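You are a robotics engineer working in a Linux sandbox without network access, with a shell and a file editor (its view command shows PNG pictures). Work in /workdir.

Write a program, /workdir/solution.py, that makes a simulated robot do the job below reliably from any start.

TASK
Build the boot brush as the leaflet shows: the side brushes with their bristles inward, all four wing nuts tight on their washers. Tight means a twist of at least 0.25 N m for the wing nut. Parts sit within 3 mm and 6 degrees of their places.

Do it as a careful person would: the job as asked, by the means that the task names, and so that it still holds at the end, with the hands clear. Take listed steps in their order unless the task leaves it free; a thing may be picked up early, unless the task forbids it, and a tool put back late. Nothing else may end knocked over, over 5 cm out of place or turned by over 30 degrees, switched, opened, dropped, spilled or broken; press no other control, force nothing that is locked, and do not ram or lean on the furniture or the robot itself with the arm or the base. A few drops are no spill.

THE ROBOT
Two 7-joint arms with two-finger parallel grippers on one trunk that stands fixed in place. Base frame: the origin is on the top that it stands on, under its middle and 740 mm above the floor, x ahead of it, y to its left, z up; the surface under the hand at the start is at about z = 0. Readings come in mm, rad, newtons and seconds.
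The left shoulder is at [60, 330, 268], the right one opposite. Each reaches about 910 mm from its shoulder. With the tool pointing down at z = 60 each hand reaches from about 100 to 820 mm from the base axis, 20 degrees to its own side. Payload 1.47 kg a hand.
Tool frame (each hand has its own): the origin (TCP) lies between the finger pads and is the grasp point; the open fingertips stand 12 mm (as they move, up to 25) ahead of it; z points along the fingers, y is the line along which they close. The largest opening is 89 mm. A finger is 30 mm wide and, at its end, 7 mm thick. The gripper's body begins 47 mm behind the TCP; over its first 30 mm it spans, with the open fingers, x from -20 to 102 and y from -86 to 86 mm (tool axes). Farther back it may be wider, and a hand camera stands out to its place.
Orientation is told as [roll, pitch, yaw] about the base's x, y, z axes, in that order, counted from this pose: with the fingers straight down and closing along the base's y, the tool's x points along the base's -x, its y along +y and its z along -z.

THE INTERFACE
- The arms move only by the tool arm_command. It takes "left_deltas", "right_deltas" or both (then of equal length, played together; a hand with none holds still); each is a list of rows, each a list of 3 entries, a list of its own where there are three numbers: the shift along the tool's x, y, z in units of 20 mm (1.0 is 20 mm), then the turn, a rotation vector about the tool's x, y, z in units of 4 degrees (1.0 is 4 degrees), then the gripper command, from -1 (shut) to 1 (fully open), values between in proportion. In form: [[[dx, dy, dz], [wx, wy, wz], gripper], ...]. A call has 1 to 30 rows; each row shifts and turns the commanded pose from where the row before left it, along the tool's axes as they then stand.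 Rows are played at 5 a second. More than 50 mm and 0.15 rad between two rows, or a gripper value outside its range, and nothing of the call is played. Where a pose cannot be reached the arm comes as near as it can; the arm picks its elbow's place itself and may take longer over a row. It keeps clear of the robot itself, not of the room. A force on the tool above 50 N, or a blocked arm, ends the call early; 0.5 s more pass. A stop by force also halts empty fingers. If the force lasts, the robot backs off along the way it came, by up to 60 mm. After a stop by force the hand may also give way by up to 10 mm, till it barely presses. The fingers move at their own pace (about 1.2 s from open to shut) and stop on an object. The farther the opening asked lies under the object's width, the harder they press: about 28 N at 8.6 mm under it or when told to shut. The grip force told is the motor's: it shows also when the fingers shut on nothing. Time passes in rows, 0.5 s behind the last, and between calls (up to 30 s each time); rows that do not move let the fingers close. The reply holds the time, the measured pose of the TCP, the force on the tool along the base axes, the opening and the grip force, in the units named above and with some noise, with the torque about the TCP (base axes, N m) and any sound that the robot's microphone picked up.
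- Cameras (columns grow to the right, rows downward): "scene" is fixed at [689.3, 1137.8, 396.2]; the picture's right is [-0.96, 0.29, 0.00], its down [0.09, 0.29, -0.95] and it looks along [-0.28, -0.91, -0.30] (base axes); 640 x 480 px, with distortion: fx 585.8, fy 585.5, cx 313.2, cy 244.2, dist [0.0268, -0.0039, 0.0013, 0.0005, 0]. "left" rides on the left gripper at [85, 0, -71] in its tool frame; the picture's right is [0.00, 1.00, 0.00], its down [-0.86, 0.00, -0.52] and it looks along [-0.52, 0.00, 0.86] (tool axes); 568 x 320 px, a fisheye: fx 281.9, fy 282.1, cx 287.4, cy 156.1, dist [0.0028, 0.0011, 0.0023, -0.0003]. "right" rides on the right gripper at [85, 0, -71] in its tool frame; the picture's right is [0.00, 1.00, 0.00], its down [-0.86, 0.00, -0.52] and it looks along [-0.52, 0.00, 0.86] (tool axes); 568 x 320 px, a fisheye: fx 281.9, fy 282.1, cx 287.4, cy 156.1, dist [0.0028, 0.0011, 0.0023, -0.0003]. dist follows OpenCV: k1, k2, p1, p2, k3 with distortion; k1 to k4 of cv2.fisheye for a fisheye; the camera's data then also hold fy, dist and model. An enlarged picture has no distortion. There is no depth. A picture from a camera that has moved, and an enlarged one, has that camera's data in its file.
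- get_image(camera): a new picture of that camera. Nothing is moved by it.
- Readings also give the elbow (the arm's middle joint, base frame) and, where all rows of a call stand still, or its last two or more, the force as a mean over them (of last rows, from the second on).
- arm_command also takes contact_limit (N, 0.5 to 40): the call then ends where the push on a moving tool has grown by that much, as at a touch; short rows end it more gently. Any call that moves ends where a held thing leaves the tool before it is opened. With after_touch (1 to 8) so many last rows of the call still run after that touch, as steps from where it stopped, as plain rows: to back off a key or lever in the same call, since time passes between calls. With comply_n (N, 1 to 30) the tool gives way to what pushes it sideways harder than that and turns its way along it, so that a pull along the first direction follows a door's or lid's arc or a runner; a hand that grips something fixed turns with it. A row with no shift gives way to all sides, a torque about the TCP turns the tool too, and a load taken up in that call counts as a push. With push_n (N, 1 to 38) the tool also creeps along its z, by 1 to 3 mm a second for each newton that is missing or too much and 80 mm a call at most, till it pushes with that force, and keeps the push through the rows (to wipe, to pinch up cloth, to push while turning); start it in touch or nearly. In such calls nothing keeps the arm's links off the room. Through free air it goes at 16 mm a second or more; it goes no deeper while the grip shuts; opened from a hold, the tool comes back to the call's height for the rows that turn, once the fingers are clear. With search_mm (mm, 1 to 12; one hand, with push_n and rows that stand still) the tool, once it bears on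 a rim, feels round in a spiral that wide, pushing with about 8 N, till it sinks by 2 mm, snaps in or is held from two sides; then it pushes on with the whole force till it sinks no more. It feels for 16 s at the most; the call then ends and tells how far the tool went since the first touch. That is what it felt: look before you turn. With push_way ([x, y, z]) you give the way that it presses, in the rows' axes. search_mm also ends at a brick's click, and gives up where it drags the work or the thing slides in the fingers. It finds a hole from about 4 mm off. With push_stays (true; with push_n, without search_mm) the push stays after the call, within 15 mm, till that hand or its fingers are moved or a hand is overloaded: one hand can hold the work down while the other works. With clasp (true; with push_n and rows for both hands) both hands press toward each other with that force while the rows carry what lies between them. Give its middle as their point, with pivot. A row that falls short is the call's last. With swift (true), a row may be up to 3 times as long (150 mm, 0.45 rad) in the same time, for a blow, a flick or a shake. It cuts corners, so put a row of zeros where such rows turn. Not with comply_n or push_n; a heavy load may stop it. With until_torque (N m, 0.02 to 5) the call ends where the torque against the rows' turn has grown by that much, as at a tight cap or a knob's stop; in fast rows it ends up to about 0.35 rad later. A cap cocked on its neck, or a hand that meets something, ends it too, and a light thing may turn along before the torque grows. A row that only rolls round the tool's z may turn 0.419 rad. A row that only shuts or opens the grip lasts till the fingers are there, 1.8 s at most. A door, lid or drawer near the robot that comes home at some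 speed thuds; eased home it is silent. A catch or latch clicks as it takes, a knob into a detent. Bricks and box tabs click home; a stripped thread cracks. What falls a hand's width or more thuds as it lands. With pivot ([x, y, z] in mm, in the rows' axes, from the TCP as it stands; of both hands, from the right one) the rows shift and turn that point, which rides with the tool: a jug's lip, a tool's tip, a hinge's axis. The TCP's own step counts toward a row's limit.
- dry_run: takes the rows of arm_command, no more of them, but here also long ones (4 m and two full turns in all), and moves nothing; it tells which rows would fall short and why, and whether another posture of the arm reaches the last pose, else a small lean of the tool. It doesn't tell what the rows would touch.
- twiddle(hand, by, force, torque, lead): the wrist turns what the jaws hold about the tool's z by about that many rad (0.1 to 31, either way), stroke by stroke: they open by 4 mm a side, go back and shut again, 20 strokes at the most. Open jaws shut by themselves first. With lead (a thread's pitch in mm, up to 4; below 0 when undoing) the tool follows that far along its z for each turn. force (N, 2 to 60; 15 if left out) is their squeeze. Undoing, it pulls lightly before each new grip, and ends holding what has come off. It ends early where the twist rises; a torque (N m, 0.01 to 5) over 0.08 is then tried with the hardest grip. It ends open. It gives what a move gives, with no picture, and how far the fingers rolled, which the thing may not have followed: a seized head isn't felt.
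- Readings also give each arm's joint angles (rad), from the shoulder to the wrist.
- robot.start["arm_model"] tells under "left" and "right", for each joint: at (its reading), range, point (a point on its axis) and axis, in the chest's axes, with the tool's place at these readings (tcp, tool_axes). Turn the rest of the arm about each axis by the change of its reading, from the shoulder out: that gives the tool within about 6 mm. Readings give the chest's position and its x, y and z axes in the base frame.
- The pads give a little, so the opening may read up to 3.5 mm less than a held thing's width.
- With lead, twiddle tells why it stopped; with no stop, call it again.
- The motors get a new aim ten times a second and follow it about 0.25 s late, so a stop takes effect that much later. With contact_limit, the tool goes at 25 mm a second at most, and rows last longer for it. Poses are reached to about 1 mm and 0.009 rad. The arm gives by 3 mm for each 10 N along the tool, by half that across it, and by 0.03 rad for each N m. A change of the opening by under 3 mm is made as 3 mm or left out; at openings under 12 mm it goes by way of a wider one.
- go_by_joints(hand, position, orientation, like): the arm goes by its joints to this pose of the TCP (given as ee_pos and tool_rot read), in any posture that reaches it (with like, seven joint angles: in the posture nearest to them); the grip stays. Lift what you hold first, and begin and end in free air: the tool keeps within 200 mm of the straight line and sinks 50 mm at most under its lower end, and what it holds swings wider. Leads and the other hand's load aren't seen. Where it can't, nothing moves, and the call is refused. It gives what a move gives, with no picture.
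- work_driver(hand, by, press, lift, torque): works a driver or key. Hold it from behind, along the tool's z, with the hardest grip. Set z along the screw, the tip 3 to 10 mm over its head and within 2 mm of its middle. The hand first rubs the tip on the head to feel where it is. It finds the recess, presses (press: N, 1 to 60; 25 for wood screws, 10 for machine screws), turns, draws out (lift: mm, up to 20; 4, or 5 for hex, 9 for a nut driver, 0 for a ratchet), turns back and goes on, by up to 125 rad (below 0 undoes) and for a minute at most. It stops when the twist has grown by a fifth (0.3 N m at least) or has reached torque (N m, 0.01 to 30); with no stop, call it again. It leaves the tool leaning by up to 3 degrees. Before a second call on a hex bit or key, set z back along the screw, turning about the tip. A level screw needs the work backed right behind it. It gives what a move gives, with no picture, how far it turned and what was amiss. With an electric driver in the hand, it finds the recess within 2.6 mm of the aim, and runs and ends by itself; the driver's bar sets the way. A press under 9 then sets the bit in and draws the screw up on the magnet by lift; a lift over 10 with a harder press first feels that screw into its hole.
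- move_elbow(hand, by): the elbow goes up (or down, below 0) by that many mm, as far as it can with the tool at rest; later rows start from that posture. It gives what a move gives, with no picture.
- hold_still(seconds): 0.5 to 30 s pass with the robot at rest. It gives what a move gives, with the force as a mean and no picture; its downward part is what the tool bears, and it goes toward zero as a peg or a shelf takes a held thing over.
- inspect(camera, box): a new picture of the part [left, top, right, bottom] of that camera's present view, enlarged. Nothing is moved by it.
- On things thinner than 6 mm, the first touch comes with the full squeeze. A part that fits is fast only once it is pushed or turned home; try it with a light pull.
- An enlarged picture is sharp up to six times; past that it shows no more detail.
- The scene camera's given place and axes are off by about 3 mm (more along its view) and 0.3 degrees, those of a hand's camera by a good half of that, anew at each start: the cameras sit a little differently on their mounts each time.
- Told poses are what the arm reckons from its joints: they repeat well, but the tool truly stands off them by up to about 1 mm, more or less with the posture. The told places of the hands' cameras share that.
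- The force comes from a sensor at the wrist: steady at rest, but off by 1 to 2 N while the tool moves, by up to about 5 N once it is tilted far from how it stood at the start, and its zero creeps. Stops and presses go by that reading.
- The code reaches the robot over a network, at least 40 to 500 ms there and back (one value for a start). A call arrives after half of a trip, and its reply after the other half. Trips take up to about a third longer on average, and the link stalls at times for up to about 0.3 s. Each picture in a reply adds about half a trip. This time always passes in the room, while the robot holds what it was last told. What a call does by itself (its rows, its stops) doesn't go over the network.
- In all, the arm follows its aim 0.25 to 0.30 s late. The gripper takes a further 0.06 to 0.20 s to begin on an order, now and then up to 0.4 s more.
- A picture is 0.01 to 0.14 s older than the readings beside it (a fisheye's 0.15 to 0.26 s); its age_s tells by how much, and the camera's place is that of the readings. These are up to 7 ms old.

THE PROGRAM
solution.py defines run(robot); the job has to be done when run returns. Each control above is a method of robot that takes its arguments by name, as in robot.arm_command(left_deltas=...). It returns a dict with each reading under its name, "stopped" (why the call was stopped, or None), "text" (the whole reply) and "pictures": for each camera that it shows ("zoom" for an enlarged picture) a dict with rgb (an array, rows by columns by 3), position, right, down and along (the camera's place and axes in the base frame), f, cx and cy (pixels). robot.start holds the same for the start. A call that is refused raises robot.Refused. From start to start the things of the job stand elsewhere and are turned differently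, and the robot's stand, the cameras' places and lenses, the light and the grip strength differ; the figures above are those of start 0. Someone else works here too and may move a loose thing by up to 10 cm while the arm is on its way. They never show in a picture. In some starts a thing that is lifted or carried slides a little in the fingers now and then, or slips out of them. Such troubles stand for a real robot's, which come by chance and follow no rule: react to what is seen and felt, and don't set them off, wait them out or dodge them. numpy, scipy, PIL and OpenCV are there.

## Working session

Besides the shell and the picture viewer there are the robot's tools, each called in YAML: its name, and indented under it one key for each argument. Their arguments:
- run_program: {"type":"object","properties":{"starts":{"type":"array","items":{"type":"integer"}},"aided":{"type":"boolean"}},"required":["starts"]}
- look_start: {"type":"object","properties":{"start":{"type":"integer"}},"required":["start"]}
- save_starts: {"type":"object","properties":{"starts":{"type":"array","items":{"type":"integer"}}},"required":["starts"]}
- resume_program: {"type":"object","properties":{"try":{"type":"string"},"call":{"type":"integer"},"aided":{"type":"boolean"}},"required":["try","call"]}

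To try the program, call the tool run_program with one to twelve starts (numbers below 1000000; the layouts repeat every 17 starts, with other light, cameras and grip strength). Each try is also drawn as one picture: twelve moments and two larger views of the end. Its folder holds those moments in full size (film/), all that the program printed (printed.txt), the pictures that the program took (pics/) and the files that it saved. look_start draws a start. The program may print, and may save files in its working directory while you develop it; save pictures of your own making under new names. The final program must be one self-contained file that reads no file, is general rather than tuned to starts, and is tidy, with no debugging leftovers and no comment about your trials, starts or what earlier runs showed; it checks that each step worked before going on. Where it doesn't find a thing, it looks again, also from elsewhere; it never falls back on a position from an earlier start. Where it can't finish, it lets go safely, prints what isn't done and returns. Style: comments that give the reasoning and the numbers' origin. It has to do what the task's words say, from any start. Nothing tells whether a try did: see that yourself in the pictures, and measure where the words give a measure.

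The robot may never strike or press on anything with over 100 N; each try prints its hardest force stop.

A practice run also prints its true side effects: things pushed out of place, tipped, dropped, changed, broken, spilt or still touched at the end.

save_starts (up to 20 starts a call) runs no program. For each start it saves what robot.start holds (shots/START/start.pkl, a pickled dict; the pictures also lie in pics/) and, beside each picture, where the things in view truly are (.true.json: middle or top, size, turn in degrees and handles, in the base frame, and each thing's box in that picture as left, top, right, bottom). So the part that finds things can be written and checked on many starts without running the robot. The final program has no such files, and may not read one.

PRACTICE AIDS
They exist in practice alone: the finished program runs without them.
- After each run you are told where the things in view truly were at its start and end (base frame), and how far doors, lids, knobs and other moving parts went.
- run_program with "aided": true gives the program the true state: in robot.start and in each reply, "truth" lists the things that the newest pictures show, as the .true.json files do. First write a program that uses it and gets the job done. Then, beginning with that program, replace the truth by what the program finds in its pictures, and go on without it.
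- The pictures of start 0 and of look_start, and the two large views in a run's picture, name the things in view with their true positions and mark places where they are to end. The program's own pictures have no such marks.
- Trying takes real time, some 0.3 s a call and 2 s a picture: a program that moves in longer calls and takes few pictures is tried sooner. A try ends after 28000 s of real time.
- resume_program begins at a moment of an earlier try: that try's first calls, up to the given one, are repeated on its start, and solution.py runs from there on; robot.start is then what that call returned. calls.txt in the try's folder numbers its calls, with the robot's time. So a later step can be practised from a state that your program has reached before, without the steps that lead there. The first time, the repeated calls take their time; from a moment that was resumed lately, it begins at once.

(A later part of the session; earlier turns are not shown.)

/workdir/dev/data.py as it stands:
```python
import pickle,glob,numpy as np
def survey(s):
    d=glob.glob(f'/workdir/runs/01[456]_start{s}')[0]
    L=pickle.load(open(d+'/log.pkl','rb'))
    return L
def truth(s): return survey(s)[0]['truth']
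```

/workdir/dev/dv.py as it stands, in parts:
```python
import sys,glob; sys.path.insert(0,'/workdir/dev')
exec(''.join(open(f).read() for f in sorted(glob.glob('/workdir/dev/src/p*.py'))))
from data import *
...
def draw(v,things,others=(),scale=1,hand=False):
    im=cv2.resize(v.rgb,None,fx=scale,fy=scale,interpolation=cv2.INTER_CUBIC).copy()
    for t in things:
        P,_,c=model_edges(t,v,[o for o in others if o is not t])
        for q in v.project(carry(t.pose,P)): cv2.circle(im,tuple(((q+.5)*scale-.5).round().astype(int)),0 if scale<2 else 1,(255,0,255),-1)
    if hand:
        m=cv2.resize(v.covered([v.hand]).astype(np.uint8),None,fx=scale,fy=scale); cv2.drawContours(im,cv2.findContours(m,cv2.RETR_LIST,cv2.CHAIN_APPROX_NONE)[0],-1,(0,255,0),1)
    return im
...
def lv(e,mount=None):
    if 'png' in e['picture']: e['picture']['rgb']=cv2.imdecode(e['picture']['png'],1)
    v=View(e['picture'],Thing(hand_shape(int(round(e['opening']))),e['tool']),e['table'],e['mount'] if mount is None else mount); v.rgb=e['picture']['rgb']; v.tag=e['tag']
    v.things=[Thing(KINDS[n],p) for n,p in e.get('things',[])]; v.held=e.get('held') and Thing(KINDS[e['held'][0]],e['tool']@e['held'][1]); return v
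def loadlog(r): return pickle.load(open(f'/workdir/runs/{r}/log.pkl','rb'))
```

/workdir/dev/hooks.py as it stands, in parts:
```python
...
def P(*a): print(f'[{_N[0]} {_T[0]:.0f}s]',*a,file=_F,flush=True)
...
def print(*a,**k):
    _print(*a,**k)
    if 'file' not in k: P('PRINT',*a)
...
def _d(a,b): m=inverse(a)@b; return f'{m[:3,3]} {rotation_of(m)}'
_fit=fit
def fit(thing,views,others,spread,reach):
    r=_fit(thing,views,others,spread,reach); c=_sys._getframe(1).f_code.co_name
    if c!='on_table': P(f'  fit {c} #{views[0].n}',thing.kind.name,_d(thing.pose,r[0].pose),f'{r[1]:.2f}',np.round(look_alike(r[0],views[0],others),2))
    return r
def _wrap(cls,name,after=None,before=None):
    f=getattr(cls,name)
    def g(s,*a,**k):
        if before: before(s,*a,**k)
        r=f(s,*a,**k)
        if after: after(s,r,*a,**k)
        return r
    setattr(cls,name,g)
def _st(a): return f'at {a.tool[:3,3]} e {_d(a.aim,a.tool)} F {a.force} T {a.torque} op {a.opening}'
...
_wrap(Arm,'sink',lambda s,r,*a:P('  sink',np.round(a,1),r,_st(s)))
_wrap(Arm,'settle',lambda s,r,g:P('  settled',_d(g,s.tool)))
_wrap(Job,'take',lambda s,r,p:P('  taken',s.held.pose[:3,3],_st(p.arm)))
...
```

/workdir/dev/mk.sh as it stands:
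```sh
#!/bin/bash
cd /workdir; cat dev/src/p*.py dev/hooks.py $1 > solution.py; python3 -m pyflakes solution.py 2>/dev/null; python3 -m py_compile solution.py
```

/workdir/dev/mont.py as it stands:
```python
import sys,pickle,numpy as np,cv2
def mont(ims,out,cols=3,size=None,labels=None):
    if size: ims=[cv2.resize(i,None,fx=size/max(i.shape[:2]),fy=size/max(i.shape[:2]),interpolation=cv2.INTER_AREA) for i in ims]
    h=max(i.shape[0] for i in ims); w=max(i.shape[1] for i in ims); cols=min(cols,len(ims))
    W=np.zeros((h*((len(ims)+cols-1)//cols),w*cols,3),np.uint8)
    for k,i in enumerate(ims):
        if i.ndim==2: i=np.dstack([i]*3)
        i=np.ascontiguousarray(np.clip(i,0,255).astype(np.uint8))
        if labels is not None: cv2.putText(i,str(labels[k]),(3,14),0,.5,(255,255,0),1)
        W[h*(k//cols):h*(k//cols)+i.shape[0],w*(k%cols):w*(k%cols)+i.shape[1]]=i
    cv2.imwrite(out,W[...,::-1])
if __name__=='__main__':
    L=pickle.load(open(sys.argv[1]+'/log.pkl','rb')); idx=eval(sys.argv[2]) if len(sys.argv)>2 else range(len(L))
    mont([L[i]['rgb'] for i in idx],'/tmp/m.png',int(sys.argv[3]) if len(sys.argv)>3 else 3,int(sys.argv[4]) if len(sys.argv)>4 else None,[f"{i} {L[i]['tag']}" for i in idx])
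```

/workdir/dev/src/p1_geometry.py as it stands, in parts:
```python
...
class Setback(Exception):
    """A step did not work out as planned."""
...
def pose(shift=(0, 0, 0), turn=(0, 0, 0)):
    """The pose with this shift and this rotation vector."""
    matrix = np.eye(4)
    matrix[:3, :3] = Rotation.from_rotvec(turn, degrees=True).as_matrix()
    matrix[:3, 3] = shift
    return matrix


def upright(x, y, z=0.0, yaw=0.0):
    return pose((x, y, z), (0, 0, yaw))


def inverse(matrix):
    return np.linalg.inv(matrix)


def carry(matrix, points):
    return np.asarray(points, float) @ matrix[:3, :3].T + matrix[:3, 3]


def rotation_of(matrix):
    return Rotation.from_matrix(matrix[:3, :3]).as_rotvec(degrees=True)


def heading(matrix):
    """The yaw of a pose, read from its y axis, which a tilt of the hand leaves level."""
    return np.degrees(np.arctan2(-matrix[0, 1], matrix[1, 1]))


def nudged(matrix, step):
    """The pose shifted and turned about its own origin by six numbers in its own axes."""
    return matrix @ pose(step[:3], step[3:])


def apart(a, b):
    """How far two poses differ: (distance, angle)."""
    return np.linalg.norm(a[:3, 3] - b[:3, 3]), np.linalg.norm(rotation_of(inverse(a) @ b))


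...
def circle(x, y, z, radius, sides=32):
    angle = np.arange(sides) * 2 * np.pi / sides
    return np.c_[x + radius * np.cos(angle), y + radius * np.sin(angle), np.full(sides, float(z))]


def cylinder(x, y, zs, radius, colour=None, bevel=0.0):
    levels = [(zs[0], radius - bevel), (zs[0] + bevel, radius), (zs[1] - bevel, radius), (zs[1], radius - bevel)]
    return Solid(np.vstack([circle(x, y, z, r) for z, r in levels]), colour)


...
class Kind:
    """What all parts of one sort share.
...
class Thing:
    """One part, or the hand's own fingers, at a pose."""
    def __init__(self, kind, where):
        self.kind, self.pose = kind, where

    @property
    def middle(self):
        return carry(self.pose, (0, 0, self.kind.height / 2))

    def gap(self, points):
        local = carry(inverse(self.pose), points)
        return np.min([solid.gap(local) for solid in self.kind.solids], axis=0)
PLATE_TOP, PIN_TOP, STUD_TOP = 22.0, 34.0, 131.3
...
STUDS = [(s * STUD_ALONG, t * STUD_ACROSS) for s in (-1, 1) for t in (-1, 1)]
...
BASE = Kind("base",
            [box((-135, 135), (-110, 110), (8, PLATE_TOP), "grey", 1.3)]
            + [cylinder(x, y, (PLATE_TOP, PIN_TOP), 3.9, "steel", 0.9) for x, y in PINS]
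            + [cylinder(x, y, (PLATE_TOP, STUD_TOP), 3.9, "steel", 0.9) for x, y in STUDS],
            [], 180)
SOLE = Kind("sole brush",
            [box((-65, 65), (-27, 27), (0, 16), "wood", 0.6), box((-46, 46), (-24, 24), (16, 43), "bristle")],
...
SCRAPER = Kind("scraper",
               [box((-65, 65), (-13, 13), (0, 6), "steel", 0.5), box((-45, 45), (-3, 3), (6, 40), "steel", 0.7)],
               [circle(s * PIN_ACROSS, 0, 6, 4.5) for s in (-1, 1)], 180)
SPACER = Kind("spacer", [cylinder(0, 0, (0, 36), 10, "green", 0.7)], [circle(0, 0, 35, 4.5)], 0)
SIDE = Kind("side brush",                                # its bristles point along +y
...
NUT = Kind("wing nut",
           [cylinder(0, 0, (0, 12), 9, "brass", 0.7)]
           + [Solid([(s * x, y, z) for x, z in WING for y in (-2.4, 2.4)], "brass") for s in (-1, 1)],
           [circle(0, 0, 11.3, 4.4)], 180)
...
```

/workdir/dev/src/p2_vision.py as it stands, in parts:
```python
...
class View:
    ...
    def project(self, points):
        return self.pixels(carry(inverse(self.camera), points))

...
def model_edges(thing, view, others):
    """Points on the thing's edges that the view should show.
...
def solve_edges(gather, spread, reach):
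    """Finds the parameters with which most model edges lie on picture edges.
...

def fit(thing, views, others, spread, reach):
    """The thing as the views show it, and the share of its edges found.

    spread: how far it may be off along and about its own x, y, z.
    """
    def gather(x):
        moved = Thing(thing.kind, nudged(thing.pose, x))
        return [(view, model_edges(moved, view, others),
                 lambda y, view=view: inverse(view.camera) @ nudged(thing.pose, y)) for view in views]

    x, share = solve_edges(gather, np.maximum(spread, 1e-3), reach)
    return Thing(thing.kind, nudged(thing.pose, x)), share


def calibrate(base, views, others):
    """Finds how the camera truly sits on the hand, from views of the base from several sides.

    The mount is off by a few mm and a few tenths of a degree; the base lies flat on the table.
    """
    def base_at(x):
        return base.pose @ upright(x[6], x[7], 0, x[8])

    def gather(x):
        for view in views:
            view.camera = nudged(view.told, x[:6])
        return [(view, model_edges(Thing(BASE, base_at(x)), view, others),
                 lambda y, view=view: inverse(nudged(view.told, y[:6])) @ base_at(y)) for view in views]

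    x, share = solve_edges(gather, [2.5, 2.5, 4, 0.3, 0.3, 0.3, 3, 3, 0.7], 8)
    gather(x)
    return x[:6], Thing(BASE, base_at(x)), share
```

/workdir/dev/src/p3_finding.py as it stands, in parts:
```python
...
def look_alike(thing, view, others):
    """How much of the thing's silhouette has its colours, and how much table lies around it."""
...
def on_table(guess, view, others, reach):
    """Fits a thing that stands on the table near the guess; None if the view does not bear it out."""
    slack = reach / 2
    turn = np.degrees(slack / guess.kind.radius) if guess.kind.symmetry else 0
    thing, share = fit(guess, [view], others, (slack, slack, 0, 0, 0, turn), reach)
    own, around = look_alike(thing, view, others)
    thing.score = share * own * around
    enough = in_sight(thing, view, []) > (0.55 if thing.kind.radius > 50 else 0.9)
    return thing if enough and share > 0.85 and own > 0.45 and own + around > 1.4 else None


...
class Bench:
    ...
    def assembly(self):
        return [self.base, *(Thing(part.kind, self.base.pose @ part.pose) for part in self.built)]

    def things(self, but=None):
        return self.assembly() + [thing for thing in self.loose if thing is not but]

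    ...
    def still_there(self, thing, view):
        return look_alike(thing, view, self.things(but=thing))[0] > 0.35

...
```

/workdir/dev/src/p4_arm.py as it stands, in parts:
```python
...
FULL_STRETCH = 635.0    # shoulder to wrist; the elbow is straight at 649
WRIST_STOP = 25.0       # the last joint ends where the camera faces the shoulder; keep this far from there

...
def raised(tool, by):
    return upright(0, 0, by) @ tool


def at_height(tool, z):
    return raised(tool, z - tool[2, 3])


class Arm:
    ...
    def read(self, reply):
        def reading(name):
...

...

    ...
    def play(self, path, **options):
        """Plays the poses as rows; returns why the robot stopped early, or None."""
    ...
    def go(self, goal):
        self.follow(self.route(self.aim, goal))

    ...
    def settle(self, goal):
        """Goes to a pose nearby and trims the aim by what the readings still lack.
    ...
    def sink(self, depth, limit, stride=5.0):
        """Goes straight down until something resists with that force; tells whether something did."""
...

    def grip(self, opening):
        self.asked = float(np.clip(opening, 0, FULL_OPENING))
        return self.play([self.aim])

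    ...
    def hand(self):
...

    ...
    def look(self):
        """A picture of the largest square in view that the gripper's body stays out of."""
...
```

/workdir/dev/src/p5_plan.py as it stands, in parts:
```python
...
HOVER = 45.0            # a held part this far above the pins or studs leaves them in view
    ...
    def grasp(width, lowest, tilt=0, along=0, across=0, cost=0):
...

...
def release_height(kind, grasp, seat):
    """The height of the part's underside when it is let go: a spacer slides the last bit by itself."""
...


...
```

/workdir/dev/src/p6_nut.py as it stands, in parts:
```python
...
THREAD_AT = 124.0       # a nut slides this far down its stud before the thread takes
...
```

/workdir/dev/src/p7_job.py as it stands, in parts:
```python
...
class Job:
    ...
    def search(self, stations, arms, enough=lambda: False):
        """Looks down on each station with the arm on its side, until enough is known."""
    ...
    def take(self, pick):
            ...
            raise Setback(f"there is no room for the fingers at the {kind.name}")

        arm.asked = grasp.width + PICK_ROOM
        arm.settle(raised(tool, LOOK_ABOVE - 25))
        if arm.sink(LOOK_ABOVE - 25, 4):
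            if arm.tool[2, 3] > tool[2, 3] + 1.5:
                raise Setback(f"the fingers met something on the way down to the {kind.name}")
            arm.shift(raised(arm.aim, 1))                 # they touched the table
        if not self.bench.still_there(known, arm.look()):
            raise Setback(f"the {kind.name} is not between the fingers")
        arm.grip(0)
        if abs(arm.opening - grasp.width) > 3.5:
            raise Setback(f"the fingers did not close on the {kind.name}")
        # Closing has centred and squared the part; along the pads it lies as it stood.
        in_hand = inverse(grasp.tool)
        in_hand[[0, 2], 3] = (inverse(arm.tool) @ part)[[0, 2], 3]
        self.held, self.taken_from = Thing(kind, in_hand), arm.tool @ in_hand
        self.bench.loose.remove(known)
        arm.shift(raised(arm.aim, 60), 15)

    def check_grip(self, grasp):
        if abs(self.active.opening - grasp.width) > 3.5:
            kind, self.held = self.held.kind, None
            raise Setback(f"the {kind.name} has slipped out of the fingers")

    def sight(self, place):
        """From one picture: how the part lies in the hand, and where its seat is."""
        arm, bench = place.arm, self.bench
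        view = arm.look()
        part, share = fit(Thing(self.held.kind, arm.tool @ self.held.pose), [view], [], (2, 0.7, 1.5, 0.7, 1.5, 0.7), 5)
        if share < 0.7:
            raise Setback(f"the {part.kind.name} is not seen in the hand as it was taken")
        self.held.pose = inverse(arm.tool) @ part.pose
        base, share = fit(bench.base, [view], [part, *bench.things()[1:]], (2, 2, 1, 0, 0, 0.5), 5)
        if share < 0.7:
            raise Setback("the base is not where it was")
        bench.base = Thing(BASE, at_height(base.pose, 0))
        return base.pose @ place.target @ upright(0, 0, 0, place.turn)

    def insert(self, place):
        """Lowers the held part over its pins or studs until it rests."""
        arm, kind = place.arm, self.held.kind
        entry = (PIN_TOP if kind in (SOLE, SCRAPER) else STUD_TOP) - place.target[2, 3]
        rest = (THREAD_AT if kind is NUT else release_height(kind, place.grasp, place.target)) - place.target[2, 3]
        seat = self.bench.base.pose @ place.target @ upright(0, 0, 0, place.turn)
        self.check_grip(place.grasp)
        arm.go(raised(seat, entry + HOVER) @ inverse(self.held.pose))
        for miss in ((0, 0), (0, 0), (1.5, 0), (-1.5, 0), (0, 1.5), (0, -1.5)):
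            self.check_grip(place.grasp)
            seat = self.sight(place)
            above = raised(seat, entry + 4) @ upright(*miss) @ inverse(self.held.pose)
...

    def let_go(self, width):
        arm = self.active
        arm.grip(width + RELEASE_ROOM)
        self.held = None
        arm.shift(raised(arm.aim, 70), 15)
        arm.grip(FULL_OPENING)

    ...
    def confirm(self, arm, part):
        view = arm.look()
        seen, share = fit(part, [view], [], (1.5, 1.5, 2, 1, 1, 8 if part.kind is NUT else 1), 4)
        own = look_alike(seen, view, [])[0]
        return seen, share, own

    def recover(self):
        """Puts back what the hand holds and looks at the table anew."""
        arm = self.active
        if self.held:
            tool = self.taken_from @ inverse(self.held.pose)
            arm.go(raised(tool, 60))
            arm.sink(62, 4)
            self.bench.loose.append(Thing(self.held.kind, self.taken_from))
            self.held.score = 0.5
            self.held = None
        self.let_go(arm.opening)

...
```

View /tmp/m.png

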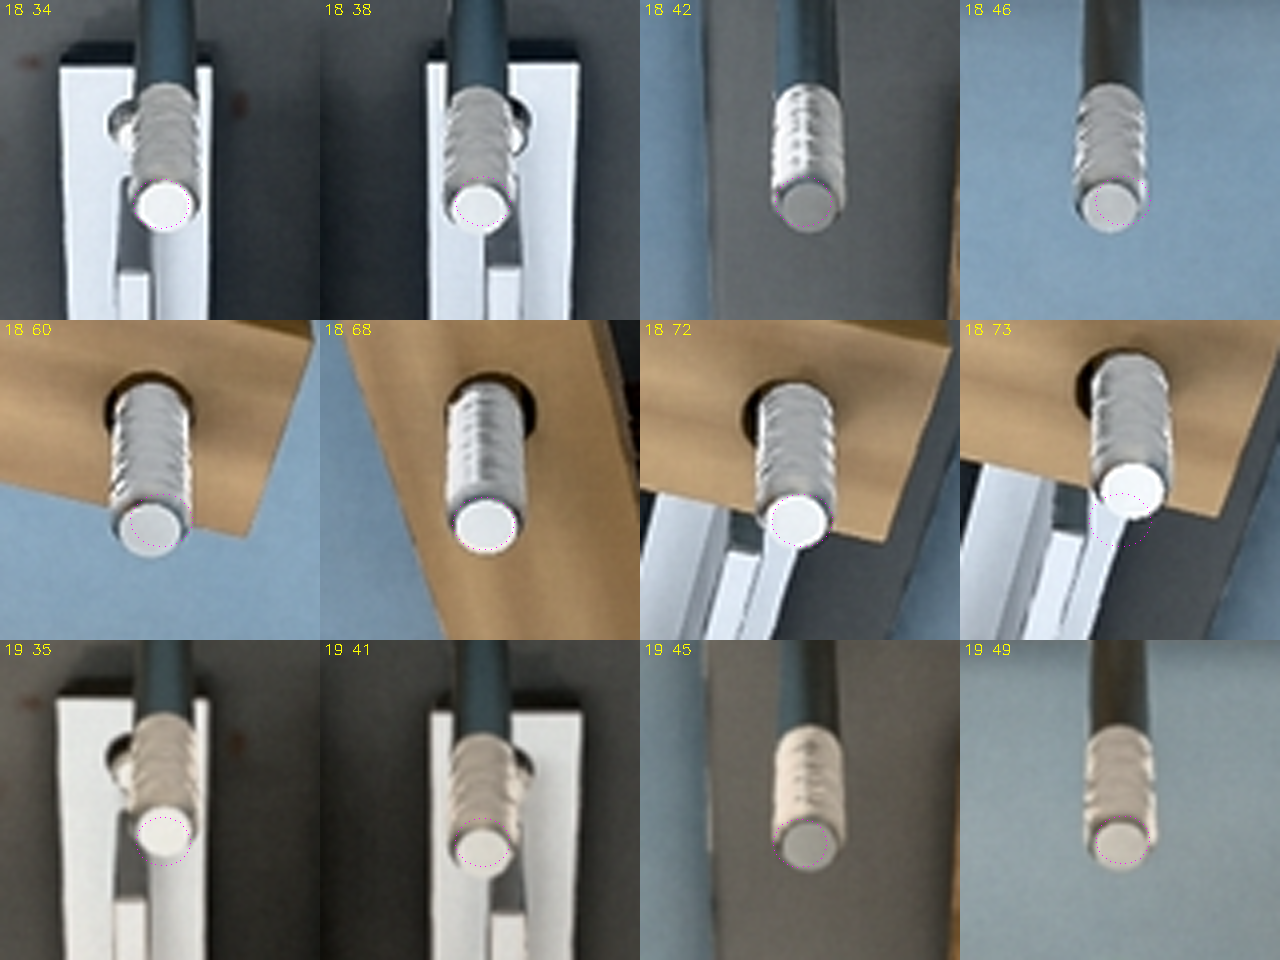

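```bash
cd /workdir && cat > /tmp/c.py <<'E'
exec(open('/workdir/dev/dv.py').read())
import re
STUD=Kind("stud",[cylinder(0,0,(PLATE_TOP,STUD_TOP),4.0,"steel",1.0)],[circle(0,0,STUD_TOP,3.0)],0)
def d(a,b): m=inverse(a)@b; return np.r_[m[:3,3],rotation_of(m)]
for r in ('019_start18','019_start19'):
    L=loadlog(r); tr=open(f'/workdir/runs/{r}/trace.txt').read().split('\n')
    base0=None
    for i,e in enumerate(L):
        if e['tag']!='sight' or L[i-1]['tag']!='take': continue
        v=lv(e); k=v.held.kind; base0=base0 or v.things[0]
        t=lv(L[i-1]); near=min([x for x in t.things if x.kind is k],key=lambda x:np.linalg.norm(x.middle-t.hand.pose[:3,3]))
        start=Thing(k,upright(*near.pose[:3,3],heading(t.hand.pose@L[i]['held'][1])))
        lock,_=fit(start,[t],[],(2,2,0,0,0,2 if k.symmetry else 0),5); free,_=fit(lock,[t],[],(2,.7,1.5,.7,1.5,.7),5)
        hl,s1=fit(v.held,[v],[],(2,.7,0,0,0,.7 if k.symmetry else 0),5); hf,_=fit(hl,[v],[],(2,.7,1.5,.7,1.5,.7),5)
        line=f'{i} {k.name[:5]} tab {d(start.pose,lock.pose)[:2]} bias {d(lock.pose,free.pose)[[0,2,4]]} | hand {d(v.held.pose,hl.pose)[[0,1,5]]} bias {d(hl.pose,hf.pose)[[0,2,4]]}'
        if k.radius<50:
            tops=carry(base0.pose,[(x,y,0) for x,y in STUDS]); p=tops[np.argmin(np.linalg.norm(tops-v.held.middle,axis=1))]
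            s0=Thing(STUD,upright(*p,heading(v.hand.pose)))
            s,sh=fit(s0,[v],[hl]+[Thing(x.kind,base0.pose@inverse(v.things[0].pose)@x.pose) for x in v.things[1:] if x.pose[2,3]>10],(2,2,0,0,0,0),5)
            goal=at_height(s.pose,140)@upright(0,0,0,heading(hl.pose)-heading(s.pose))@inverse(inverse(v.hand.pose)@hl.pose)
            line+=f' stud {d(s0.pose,s.pose)[:2]} {sh:.2f} tool {goal[:2,3]}'
            j=[n for n,l in enumerate(tr) if f'fit sight #{i} ' in l][0]
            for l in tr[j:]:
                if '=====' in l: break
                m=re.search(r'sink \[ *([\d.]+) +10\. *\] (\w+) at (\[[^\]]*\])',l)
                if m: line+=' true '+m.group(3)
        print(line)
E
python3 /tmp/c.py
```

```text
18 sole  tab [-0.75  1.03] bias [-0.28  2.05 -0.55] | hand [-0.97 -0.22  0.14] bias [-0.36  2.09 -0.27]
22 sole  tab [0.01 0.3 ] bias [-0.32  1.83 -0.27] | hand [-0.13 -0.4   0.05] bias [-0.3   1.54 -0.14]
26 scrap tab [ 0.59 -0.24] bias [-0.03  0.71 -0.47] | hand [ 0.59 -0.07 -0.02] bias [-0.12  1.19  0.12]
30 scrap tab [0.36 0.32] bias [-0.06  1.07 -0.18] | hand [0.5  0.06 0.05] bias [-0.11  1.29  0.11]
34 space tab [1.13 0.13] bias [-0.65 -0.37  1.92] | hand [ 1.38  0.11 -0.  ] bias [-0.91  0.55  1.  ] stud [ 0.01 -0.37] 0.99 tool [539.25 231.04] true [539.4 231.   94. ]
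38 space tab [ 1.08 -0.13] bias [-0.86 -0.08  1.85] | hand [ 0.98 -0.13  0.  ] bias [-0.77  0.38  1.01] stud [ 0.87 -0.83] 0.98 tool [404.64  97.25] true [404.8  97.3  93.6]
42 space tab [ 1.34 -0.09] bias [-1.27  0.46  1.48] | hand [1.14 0.02 0.  ] bias [-0.84  0.43  0.93] stud [-0.85  0.46] 1.00 tool [409.34 362.72] true [408.7 362.3  93.7]
46 space tab [ 1.37 -0.14] bias [-1.1  -0.01  2.14] | hand [ 1.16 -0.06  0.  ] bias [-0.51  0.09  1.04] stud [ 0.58 -1.37] 1.00 tool [275.36 226.71] true [274.5 226.9  95.2]
52 side  tab [ 0.09 -0.39] bias [ 0.2   1.13 -0.32] | hand [-0.2  -0.3   0.19] bias [-0.04  1.69 -0.03]
56 side  tab [ 0.03 -0.8 ] bias [ 0.23  1.27 -0.36] | hand [ 0.09 -0.68 -0.21] bias [ 0.28  1.35 -0.36]
60 washe tab [ 0.38 -0.16] bias [-1.02  1.14 -0.93] | hand [ 0.28 -0.01 -0.  ] bias [-0.58  0.73 -0.72] stud [-0.15 -1.19] 1.00 tool [274.31 227.62] true [272.4 228.2 137. ] true [270.1 229.1 136.6]
68 washe tab [0.81 0.1 ] bias [-0.74  0.82 -1.12] | hand [ 1.32 -0.02  0.  ] bias [-1.09  1.22 -0.78] stud [-0.72  0.28] 1.00 tool [408.97 361.98] true [407.8 361.4 137.8]
72 washe tab [ 0.57 -0.28] bias [-0.82  0.92 -1.12] | hand [ 0.78  0.   -0.  ] bias [-1.03  1.11 -0.72] stud [ 0.55 -0.49] 1.00 tool [404.72  97.08] true [403.3  98.2 136.7]
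18 sole  tab [0.16 0.82] bias [-0.18  1.46 -0.29] | hand [-0.46 -0.24  0.11] bias [-0.22  1.78 -0.43]
23 sole  tab [0.42 0.01] bias [-0.28  0.8   0.43] | hand [ 0.43 -0.27  0.21] bias [-0.38  1.63  0.05]
27 scrap tab [0.41 0.1 ] bias [-0.04  0.69 -0.3 ] | hand [ 0.49 -0.05  0.18] bias [-0.11  1.06  0.27]
31 scrap tab [ 0.43 -0.33] bias [-0.05  0.73 -0.27] | hand [ 0.45 -0.25 -0.02] bias [-0.09  1.01  0.08]
35 space tab [0.48 0.08] bias [ 0.18 -1.1   1.92] | hand [ 0.29 -0.1   0.  ] bias [ 0.22 -0.56  0.68] stud [-0.56  0.08] 0.98 tool [516.68 243.82] true [517.3 244.3  94.6]
41 space tab [ 1.14 -0.33] bias [ 0.21 -1.19  2.07] | hand [ 1.05 -0.19 -0.  ] bias [-0.05 -0.26  0.72] stud [-0.04 -0.22] 0.97 tool [368.49 125.24] true [368.1 125.6  93. ]
45 space tab [ 0.71 -0.38] bias [ 2.59 -2.79  0.34] | hand [ 1.   -0.17  0.  ] bias [-0.13 -0.26  1.02] stud [-0.34  1.1 ] 1.00 tool [403.55 387.94] true [403.7 388.7  93.4]
49 space tab [ 0.87 -0.28] bias [ 0.34 -1.2   1.91] | hand [ 0.75 -0.17  0.  ] bias [ 0.7  -1.22  1.  ] stud [-0.13 -0.81] 1.00 tool [254.46 269.52] true [255.6 267.8 163. ] true [254.7 268.6 157. ] true [257.4 265.3 178.2] true [255.5 266.  177.8] true [257.6 268.8 177.6]
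```

```bash
cd /workdir && python3 - <<'E'
import re
def sub(f,a,b,n=1):
    p='dev/src/'+f; s=open(p).read(); assert s.count(a)>=1,(f,a); open(p,'w').write(s.replace(a,b,n))
sub('p1_geometry.py','''        self.kind, self.pose = kind, where

''','''        self.kind, self.pose = kind, where
        self.score = 0.5                                  # how clearly it was seen, 0 to 1

    def on(self, frame):
        """The same thing, with its pose taken as given in that frame."""
        return Thing(self.kind, frame @ self.pose)

''')
sub('p1_geometry.py','''SOLE = Kind(''','''STUD = Kind("stud", [cylinder(0, 0, (PLATE_TOP, STUD_TOP), 4, "steel", 1)], [circle(0, 0, STUD_TOP, 3)], 0)
SOLE = Kind(''')
s=open('dev/src/p2_vision.py').read()
a=s.index('def fit(thing'); b=s.index('def calibrate')
s=s[:a]+'''def fit(thing, view, others, spread, reach, riders=()):
    """The thing as the view shows it, and the share of its edges found.

    spread: how far it may be off along and about its own x, y, z.
    riders: things that move with it, with poses in its frame.
    """
    members = [Thing(thing.kind, np.eye(4)), *riders]

    def gather(x):
        group = [member.on(nudged(thing.pose, x)) for member in members]
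        return [(view, model_edges(moved, view, [*others, *(other for other in group if other is not moved)]),
                 lambda y, member=member: inverse(view.camera) @ nudged(thing.pose, y) @ member.pose)
                for member, moved in zip(members, group)]

    x, share = solve_edges(gather, np.maximum(spread, 1e-3), reach)
    return Thing(thing.kind, nudged(thing.pose, x)), share


'''+s[b:]
open('dev/src/p2_vision.py','w').write(s)
sub('p3_finding.py','fit(guess, [view], others','fit(guess, view, others')
sub('p3_finding.py','*(Thing(part.kind, self.base.pose @ part.pose) for part in self.built)]','*(part.on(self.base.pose) for part in self.built)]')
E
cat > /tmp/c.py <<'E'
exec(open('/workdir/dev/dv.py').read())
import re,time
def d(a,b): m=inverse(a)@b; return np.r_[m[:3,3],rotation_of(m)]
for r in ('019_start18','019_start19'):
    L=loadlog(r); tr=open(f'/workdir/runs/{r}/trace.txt').read().split('\n')
    base0=None
    for i,e in enumerate(L):
        if e['tag']!='sight' or L[i-1]['tag']!='take': continue
        v=lv(e); k=v.held.kind; base0=base0 or v.things[0]
        built=[x.on(inverse(v.things[0].pose)) for x in v.things[1:] if x.pose[2,3]>10]
        hl,s1=fit(v.held,v,[],(2,.7,0,0,0,.7 if k.symmetry else 0),5)
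        t=time.time()
        b,sh=fit(base0,v,[hl],(1,1,0,0,0,.3),4,built)
        t=time.time()-t
        out=[]
        for dx,dy,dz in ((8,0,0),(0,8,0),(20,20,0),(0,-40,0),(60,0,10)):
            out.append(fit(Thing(BASE,base0.pose@upright(dx,dy,0,dz)),v,[hl],(1,1,0,0,0,.3),4,built)[1])
        p=hl.pose[:3,3]*(1,1,0); shift=carry(b.pose@inverse(base0.pose),p)-p
        print(i,k.name[:5],d(base0.pose,b.pose)[[0,1,5]],'at seat',(inverse(upright(0,0,0,heading(v.hand.pose)))[:3,:3]@shift)[:2],f'{sh:.2f} {t:.1f}s wrong',np.array(out))
E
python3 /tmp/c.py
```

```text
18 sole  [0.1  0.19 0.06] at seat [-0.16  0.1 ] 0.98 0.1s wrong [0.39 0.35 0.   0.26 0.1 ]
22 sole  [ 0.84  0.02 -0.07] at seat [-0.03 -0.83] 1.00 0.1s wrong [0.46 0.56 0.25 0.35 0.39]
26 scrap [ 1.04  0.05 -0.07] at seat [ 0.18 -1.04] 0.98 0.1s wrong [0.53 0.34 0.26 0.28 0.46]
30 scrap [ 0.86 -0.55  0.06] at seat [-0.44 -0.86] 1.00 0.1s wrong [0.48 0.41 0.16 0.23 0.06]
34 space [ 0.36  0.16 -0.02] at seat [ 0.13 -0.33] 0.93 0.1s wrong [0.58 0.71 0.34 0.38 0.29]
38 space [ 1.34  0.38 -0.07] at seat [ 0.5  -1.22] 0.92 0.2s wrong [0.42 0.69 0.42 0.4  0.37]
42 space [ 0.19 -0.4  -0.01] at seat [-0.22  0.42] 1.00 0.2s wrong [0.85 0.54 0.31 0.53 0.27]
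46 space [1.82 0.3  0.19] at seat [-0.01 -1.51] 1.00 0.2s wrong [0.49 0.6  0.19 0.46 0.31]
52 side  [0.29 0.52 0.14] at seat [-0.52 -0.52] 0.99 0.2s wrong [0.56 0.53 0.38 0.34 0.3 ]
56 side  [ 0.9  -1.27  0.15] at seat [ 0.65 -1.27] 0.92 0.2s wrong [0.92 0.75 0.5  0.63 0.48]
60 washe [ 1.5  -0.8  -0.02] at seat [-1.13 -1.28] 1.00 0.2s wrong [0.6  0.53 0.38 0.39 0.47]
68 washe [ 0.55 -1.27  0.07] at seat [-0.72  1.  ] 1.00 0.2s wrong [0.7  0.56 0.17 0.48 0.37]
72 washe [ 1.07 -0.45 -0.12] at seat [-0.47 -0.79] 0.73 0.2s wrong [0.43 0.73 0.28 0.29 0.21]
18 sole  [ 0.16  0.03 -0.01] at seat [-0.04  0.16] 1.00 0.1s wrong [0.41 0.4  0.01 0.25 0.12]
23 sole  [ 0.42 -0.36  0.1 ] at seat [-0.3  -0.42] 1.00 0.1s wrong [0.42 0.57 0.23 0.37 0.34]
27 scrap [ 0.69 -0.43  0.04] at seat [-0.37 -0.69] 1.00 0.1s wrong [0.51 0.45 0.17 0.23 0.1 ]
31 scrap [ 0.39  0.8  -0.05] at seat [ 0.88 -0.4 ] 0.97 0.1s wrong [0.58 0.38 0.22 0.25 0.47]
35 space [ 0.01 -0.72  0.03] at seat [-0.67 -0.05] 1.00 0.1s wrong [0.57 0.69 0.32 0.37 0.26]
41 space [ 0.42 -0.26 -0.04] at seat [-0.2  -0.35] 0.96 0.2s wrong [0.5  0.66 0.38 0.39 0.38]
45 space [ 0.33 -1.06 -0.06] at seat [-0.43  1.17] 1.00 0.2s wrong [0.8  0.51 0.31 0.55 0.34]
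49 space [ 0.92 -0.45  0.02] at seat [-0.48 -0.89] 1.00 0.2s wrong [0.54 0.59 0.17 0.45 0.3 ]
```

```bash
cd /workdir && cat > /tmp/c.py <<'E'
exec(open('/workdir/dev/dv.py').read())
L=loadlog('019_start18'); base0=lv(L[18]).things[0]; ims=[]
for i in (56,72):
    v=lv(L[i]); built=[x.on(inverse(v.things[0].pose)) for x in v.things[1:] if x.pose[2,3]>10]
    b,sh=fit(base0,v,[v.held],(1,1,0,0,0,.3),4,built)
    th=[b]+[x.on(b.pose) for x in built]+[v.held]
    ims.append(draw(v,th,th,1.4))
mont(ims,'/tmp/m.png',2,None)
E
python3 /tmp/c.py
```

```text
(no output)
```

View /tmp/m.png

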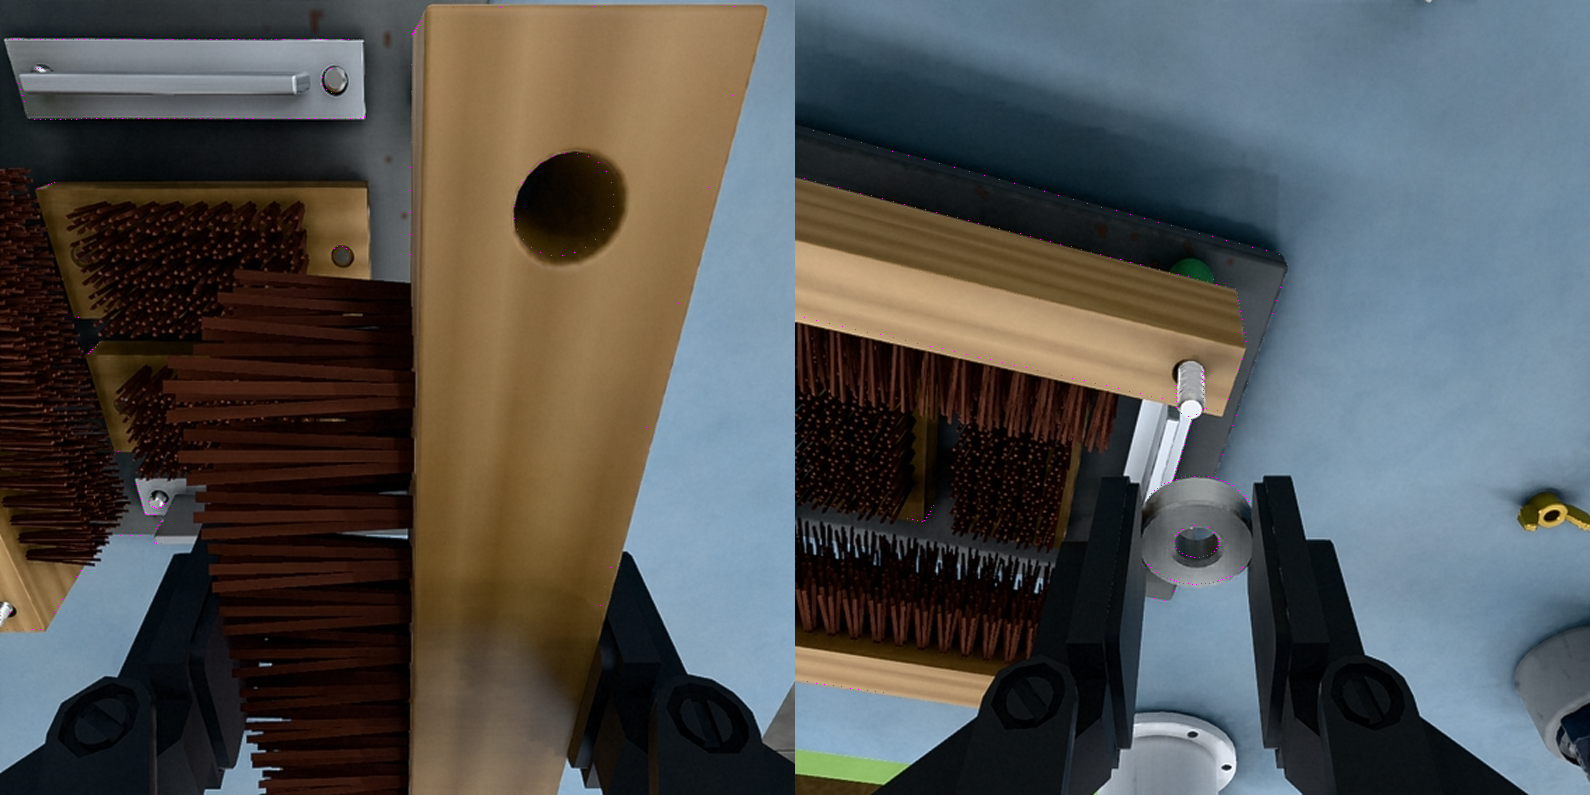

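```bash
cd /workdir && cat > /tmp/c.py <<'E'
exec(open('/workdir/dev/dv.py').read())
ims=[];lab=[]
for r,idx in (('019_start18',[34,46,60,68,72]),('019_start19',[41])):
    L=loadlog(r)
    for i in idx:
        v=lv(L[i]); hl,s1=fit(v.held,v,[],(2,.7,0,0,0,0),5)
        c=v.project(hl.middle).round().astype(int); h=75 if hl.kind is SPACER else 50; s=500/(2*h)
        im=draw(v,[hl],[],s); x,y=((c-h)*s).astype(int)
        ims.append(im[y:y+500,x:x+500]); lab.append(f'{r[-2:]} {i}')
mont(ims,'/tmp/m.png',3,None,lab)
E
python3 /tmp/c.py
```

```text
(no output)
```

View /tmp/m.png

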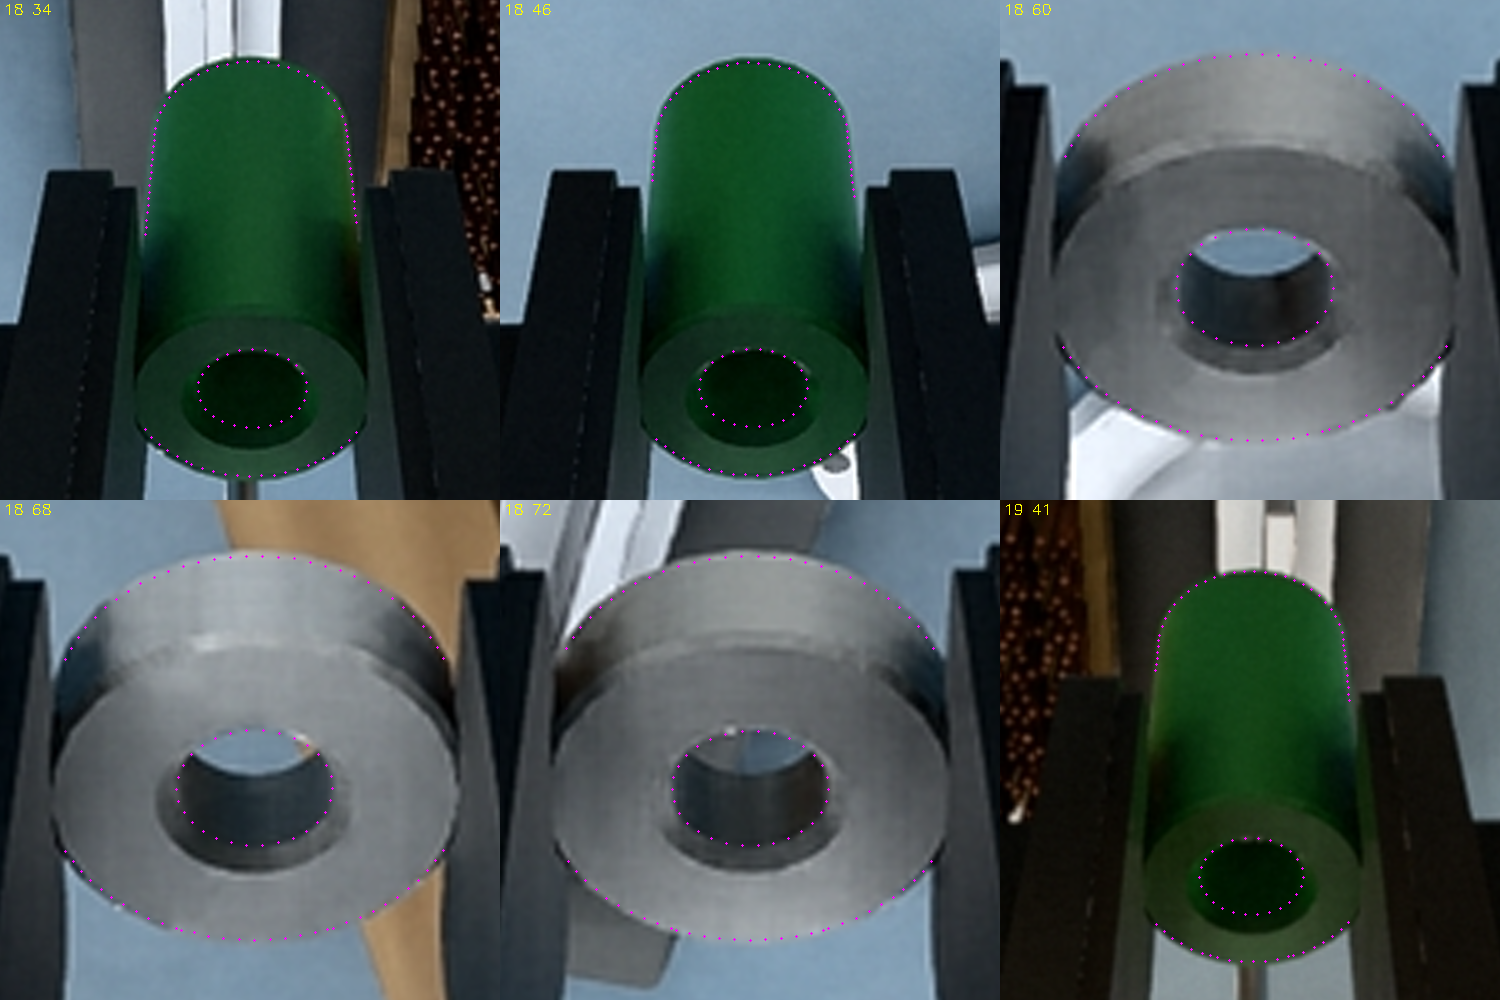

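```bash
cd /workdir && python3 - <<'E'
def sub(f,a,b,n=1):
    p='dev/src/'+f; s=open(p).read(); assert s.count(a)>=1,(f,a); open(p,'w').write(s.replace(a,b,n))
sub('p1_geometry.py','[circle(0, 0, 35, 4.5)], 0)','[circle(0, 0, 36, 5.5)], 0)')
sub('p4_arm.py','''    def grip(self, opening):''','''    def hold(self, goal):
        """A small step and a rest, after which the force and torque read are steady means."""
        return self.play([goal] * 3)

    def ease(self, depth, unloaded):
        """Creeps down under a light push and gives way to what pushes sideways; tells whether it got that deep.

        So the bevels of pin and hole lead a part in from 2 mm off, without tilting it in the fingers.
        unloaded: the force and torque that were read with the part hanging free.
        """
        goal, heights = self.tool[2, 3] - depth, []
        while self.tool[2, 3] > goal:
            force, torque = self.force - unloaded[0], self.torque - unloaded[1]
            heights.append(self.tool[2, 3])
            if len(heights) > 6 and heights[-7] - heights[-1] < 0.4 or len(heights) > 40:
                return False
            # The arm gives by 0.3 mm per N along the tool, 0.15 across it and 1.7 degrees per N m.
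            shift = np.clip((0.25 * force[0], 0.25 * force[1], 0.3 * (force[2] - LIGHT_PUSH)), -1.2, 1.2)
            here = upright(*self.aim[:3, 3])
            self.hold(here @ upright(*shift, np.clip(1.7 * torque[2], -0.4, 0.4)) @ inverse(here) @ self.aim)
        return True

    def grip(self, opening):''')
sub('p4_arm.py','''WRIST_STOP =''','''LIGHT_PUSH = 4.0        # twice as much tilts a washer in the fingers
WRIST_STOP =''')
s=open('dev/src/p7_job.py').read()
a=s.index('        if not self.bench.still_there(known, arm.look())'); b=s.index('    def let_go')
s=s[:a]+'''        arm.grip(0)
        if abs(arm.opening - grasp.width) > 3.5:
            raise Setback(f"the fingers did not close on the {kind.name}")
        # Closing has centred and squared the part.  It still stands on the table, which gives its height.
        in_hand = inverse(grasp.tool)
        in_hand[[0, 2], 3] = (inverse(arm.tool) @ part)[[0, 2], 3]
        self.held, self.taken_from = Thing(kind, in_hand), arm.tool @ in_hand
        self.bench.loose.remove(known)
        self.held.pose = inverse(arm.tool) @ self.held_part(arm.look(), 0).pose
        arm.shift(raised(arm.aim, 60), 15)

    def held_part(self, view, slide):
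        """Where the view shows the part in the hand, if it may have slid or tilted by about that much."""
        kind = self.held.kind
        spread = (2, 0.7, slide, 0, slide, 0.7 if kind.symmetry else 0)
        part, share = fit(self.held.on(view.hand.pose), view, [], spread, 4 + 2 * slide)
        part.score = share
        return part

    def check_grip(self, grasp):
        if abs(self.active.opening - grasp.width) > 3.5:
            kind, self.held = self.held.kind, None
            raise Setback(f"the {kind.name} has slipped out of the fingers")

    def sight(self, place):
        """From one picture: how the part lies in the hand, and where its seat is."""
        arm, bench, kind = place.arm, self.bench, self.held.kind
        view = arm.look()
        # The picture tells heights to 2 mm only, so the height stays as taken unless the part has slid.
        before, part = self.held.on(arm.tool), self.held_part(view, 0)
        if part.score < 0.9 or apart(before.pose, part.pose)[0] > 1 or kind.radius > 50:
            free = self.held_part(view, 3)
            part = free if apart(before.pose, free.pose)[0] > 2.5 or apart(before.pose, free.pose)[1] > 100 / kind.radius else part
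        if part.score < 0.7:
            raise Setback(f"the {kind.name} is not seen in the hand as it was taken")
        self.held.pose = inverse(arm.tool) @ part.pose

        base, share = fit(bench.base, view, [part], (1, 1, 0, 0, 0, 0.3), 4, bench.built)
        seat = base.pose @ place.target
        if share > 0.6 and kind.radius < 50:
            stud, found = fit(Thing(STUD, at_height(seat, 0)), view, [part, *bench.assembly()[1:]], (1.5, 1.5, 0, 0, 0, 0), 4)
            seat, share = at_height(stud.pose, seat[2, 3]), found
        if share < 0.75:
            raise Setback("the base is not where it was")
        return seat @ upright(0, 0, 0, place.turn)

    def insert(self, place):
        """Lowers the held part over its pins or studs until it rests; returns its seat."""
        arm, kind = place.arm, self.held.kind
        entry = PIN_TOP if kind in (SOLE, SCRAPER) else STUD_TOP
        rest = THREAD_AT if kind is NUT else release_height(kind, place.grasp, place.target)

        def height():
            return self.held.on(arm.tool).pose[2, 3]

        def holding_at(seat, z):
            return at_height(seat, z) @ inverse(self.held.pose)

        self.check_grip(place.grasp)
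        arm.go(holding_at(self.bench.base.pose @ place.target @ upright(0, 0, 0, place.turn), entry + HOVER))
        for miss in ((0, 0), (0, 0), (2.5, 0), (-2.5, 0), (0, 2), (0, -2)):
            self.check_grip(place.grasp)
            seat = self.sight(place)
            arm.shift(holding_at(seat @ upright(*miss), entry + 12))
            arm.settle(holding_at(seat @ upright(*miss), entry + 3))
            arm.hold(arm.aim)
            unloaded = arm.force, arm.torque
            if arm.ease(height() - entry + 4, unloaded):
                for _ in range(5):
                    if not arm.sink(height() - rest - 2, 8) or not arm.ease(min(3, height() - rest - 2), unloaded):
                        break
                arm.sink(min(height() - rest, 4) + (0 if kind is SPACER else 2.5), 3, 0.8)
                if height() < rest + 2.5:
                    return seat
            elif abs(height() - entry) < 6:               # it stood on top, which tells its true height in the hand
                self.held.pose = inverse(arm.tool) @ at_height(self.held.on(arm.tool).pose, entry)
            arm.shift(raised(arm.aim, entry + HOVER - height()), 10)
        raise Setback(f"the {kind.name} does not go onto its seat")

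'''+s[b:]
s=s.replace('fit(part, [view], [], (1.5','fit(part, view, [], (1.5').replace('            self.held.score = 0.5\n','')
open('dev/src/p7_job.py','w').write(s)
h=open('dev/hooks.py').read()
h=h.replace('''def fit(thing,views,others,spread,reach):
    r=_fit(thing,views,others,spread,reach); c=_sys._getframe(1).f_code.co_name
    if c!='on_table': P(f'  fit {c} #{views[0].n}',thing.kind.name,_d(thing.pose,r[0].pose),f'{r[1]:.2f}',np.round(look_alike(r[0],views[0],others),2))''','''def fit(thing,view,others,spread,reach,riders=()):
    r=_fit(thing,view,others,spread,reach,riders); c=_sys._getframe(1).f_code.co_name
    if c!='on_table': P(f'  fit {c} #{view.n}',thing.kind.name,_d(thing.pose,r[0].pose),f'{r[1]:.2f}',np.round(look_alike(r[0],view,others),2))''')
h=h.replace("_wrap(Arm,'settle'","""_wrap(Arm,'hold',lambda s,r,g:P('    hold',_st(s)))
_wrap(Arm,'ease',lambda s,r,d,u:P('  ease',round(d,1),r),lambda s,d,u:P('  ease from'))
_wrap(Screwing,'regrip',lambda s,r:P('  regrip',_st(s.arm)))
_wrap(Arm,'settle'""")
open('dev/hooks.py','w').write(h)
E
dev/mk.sh
```

```text
(no output)
```

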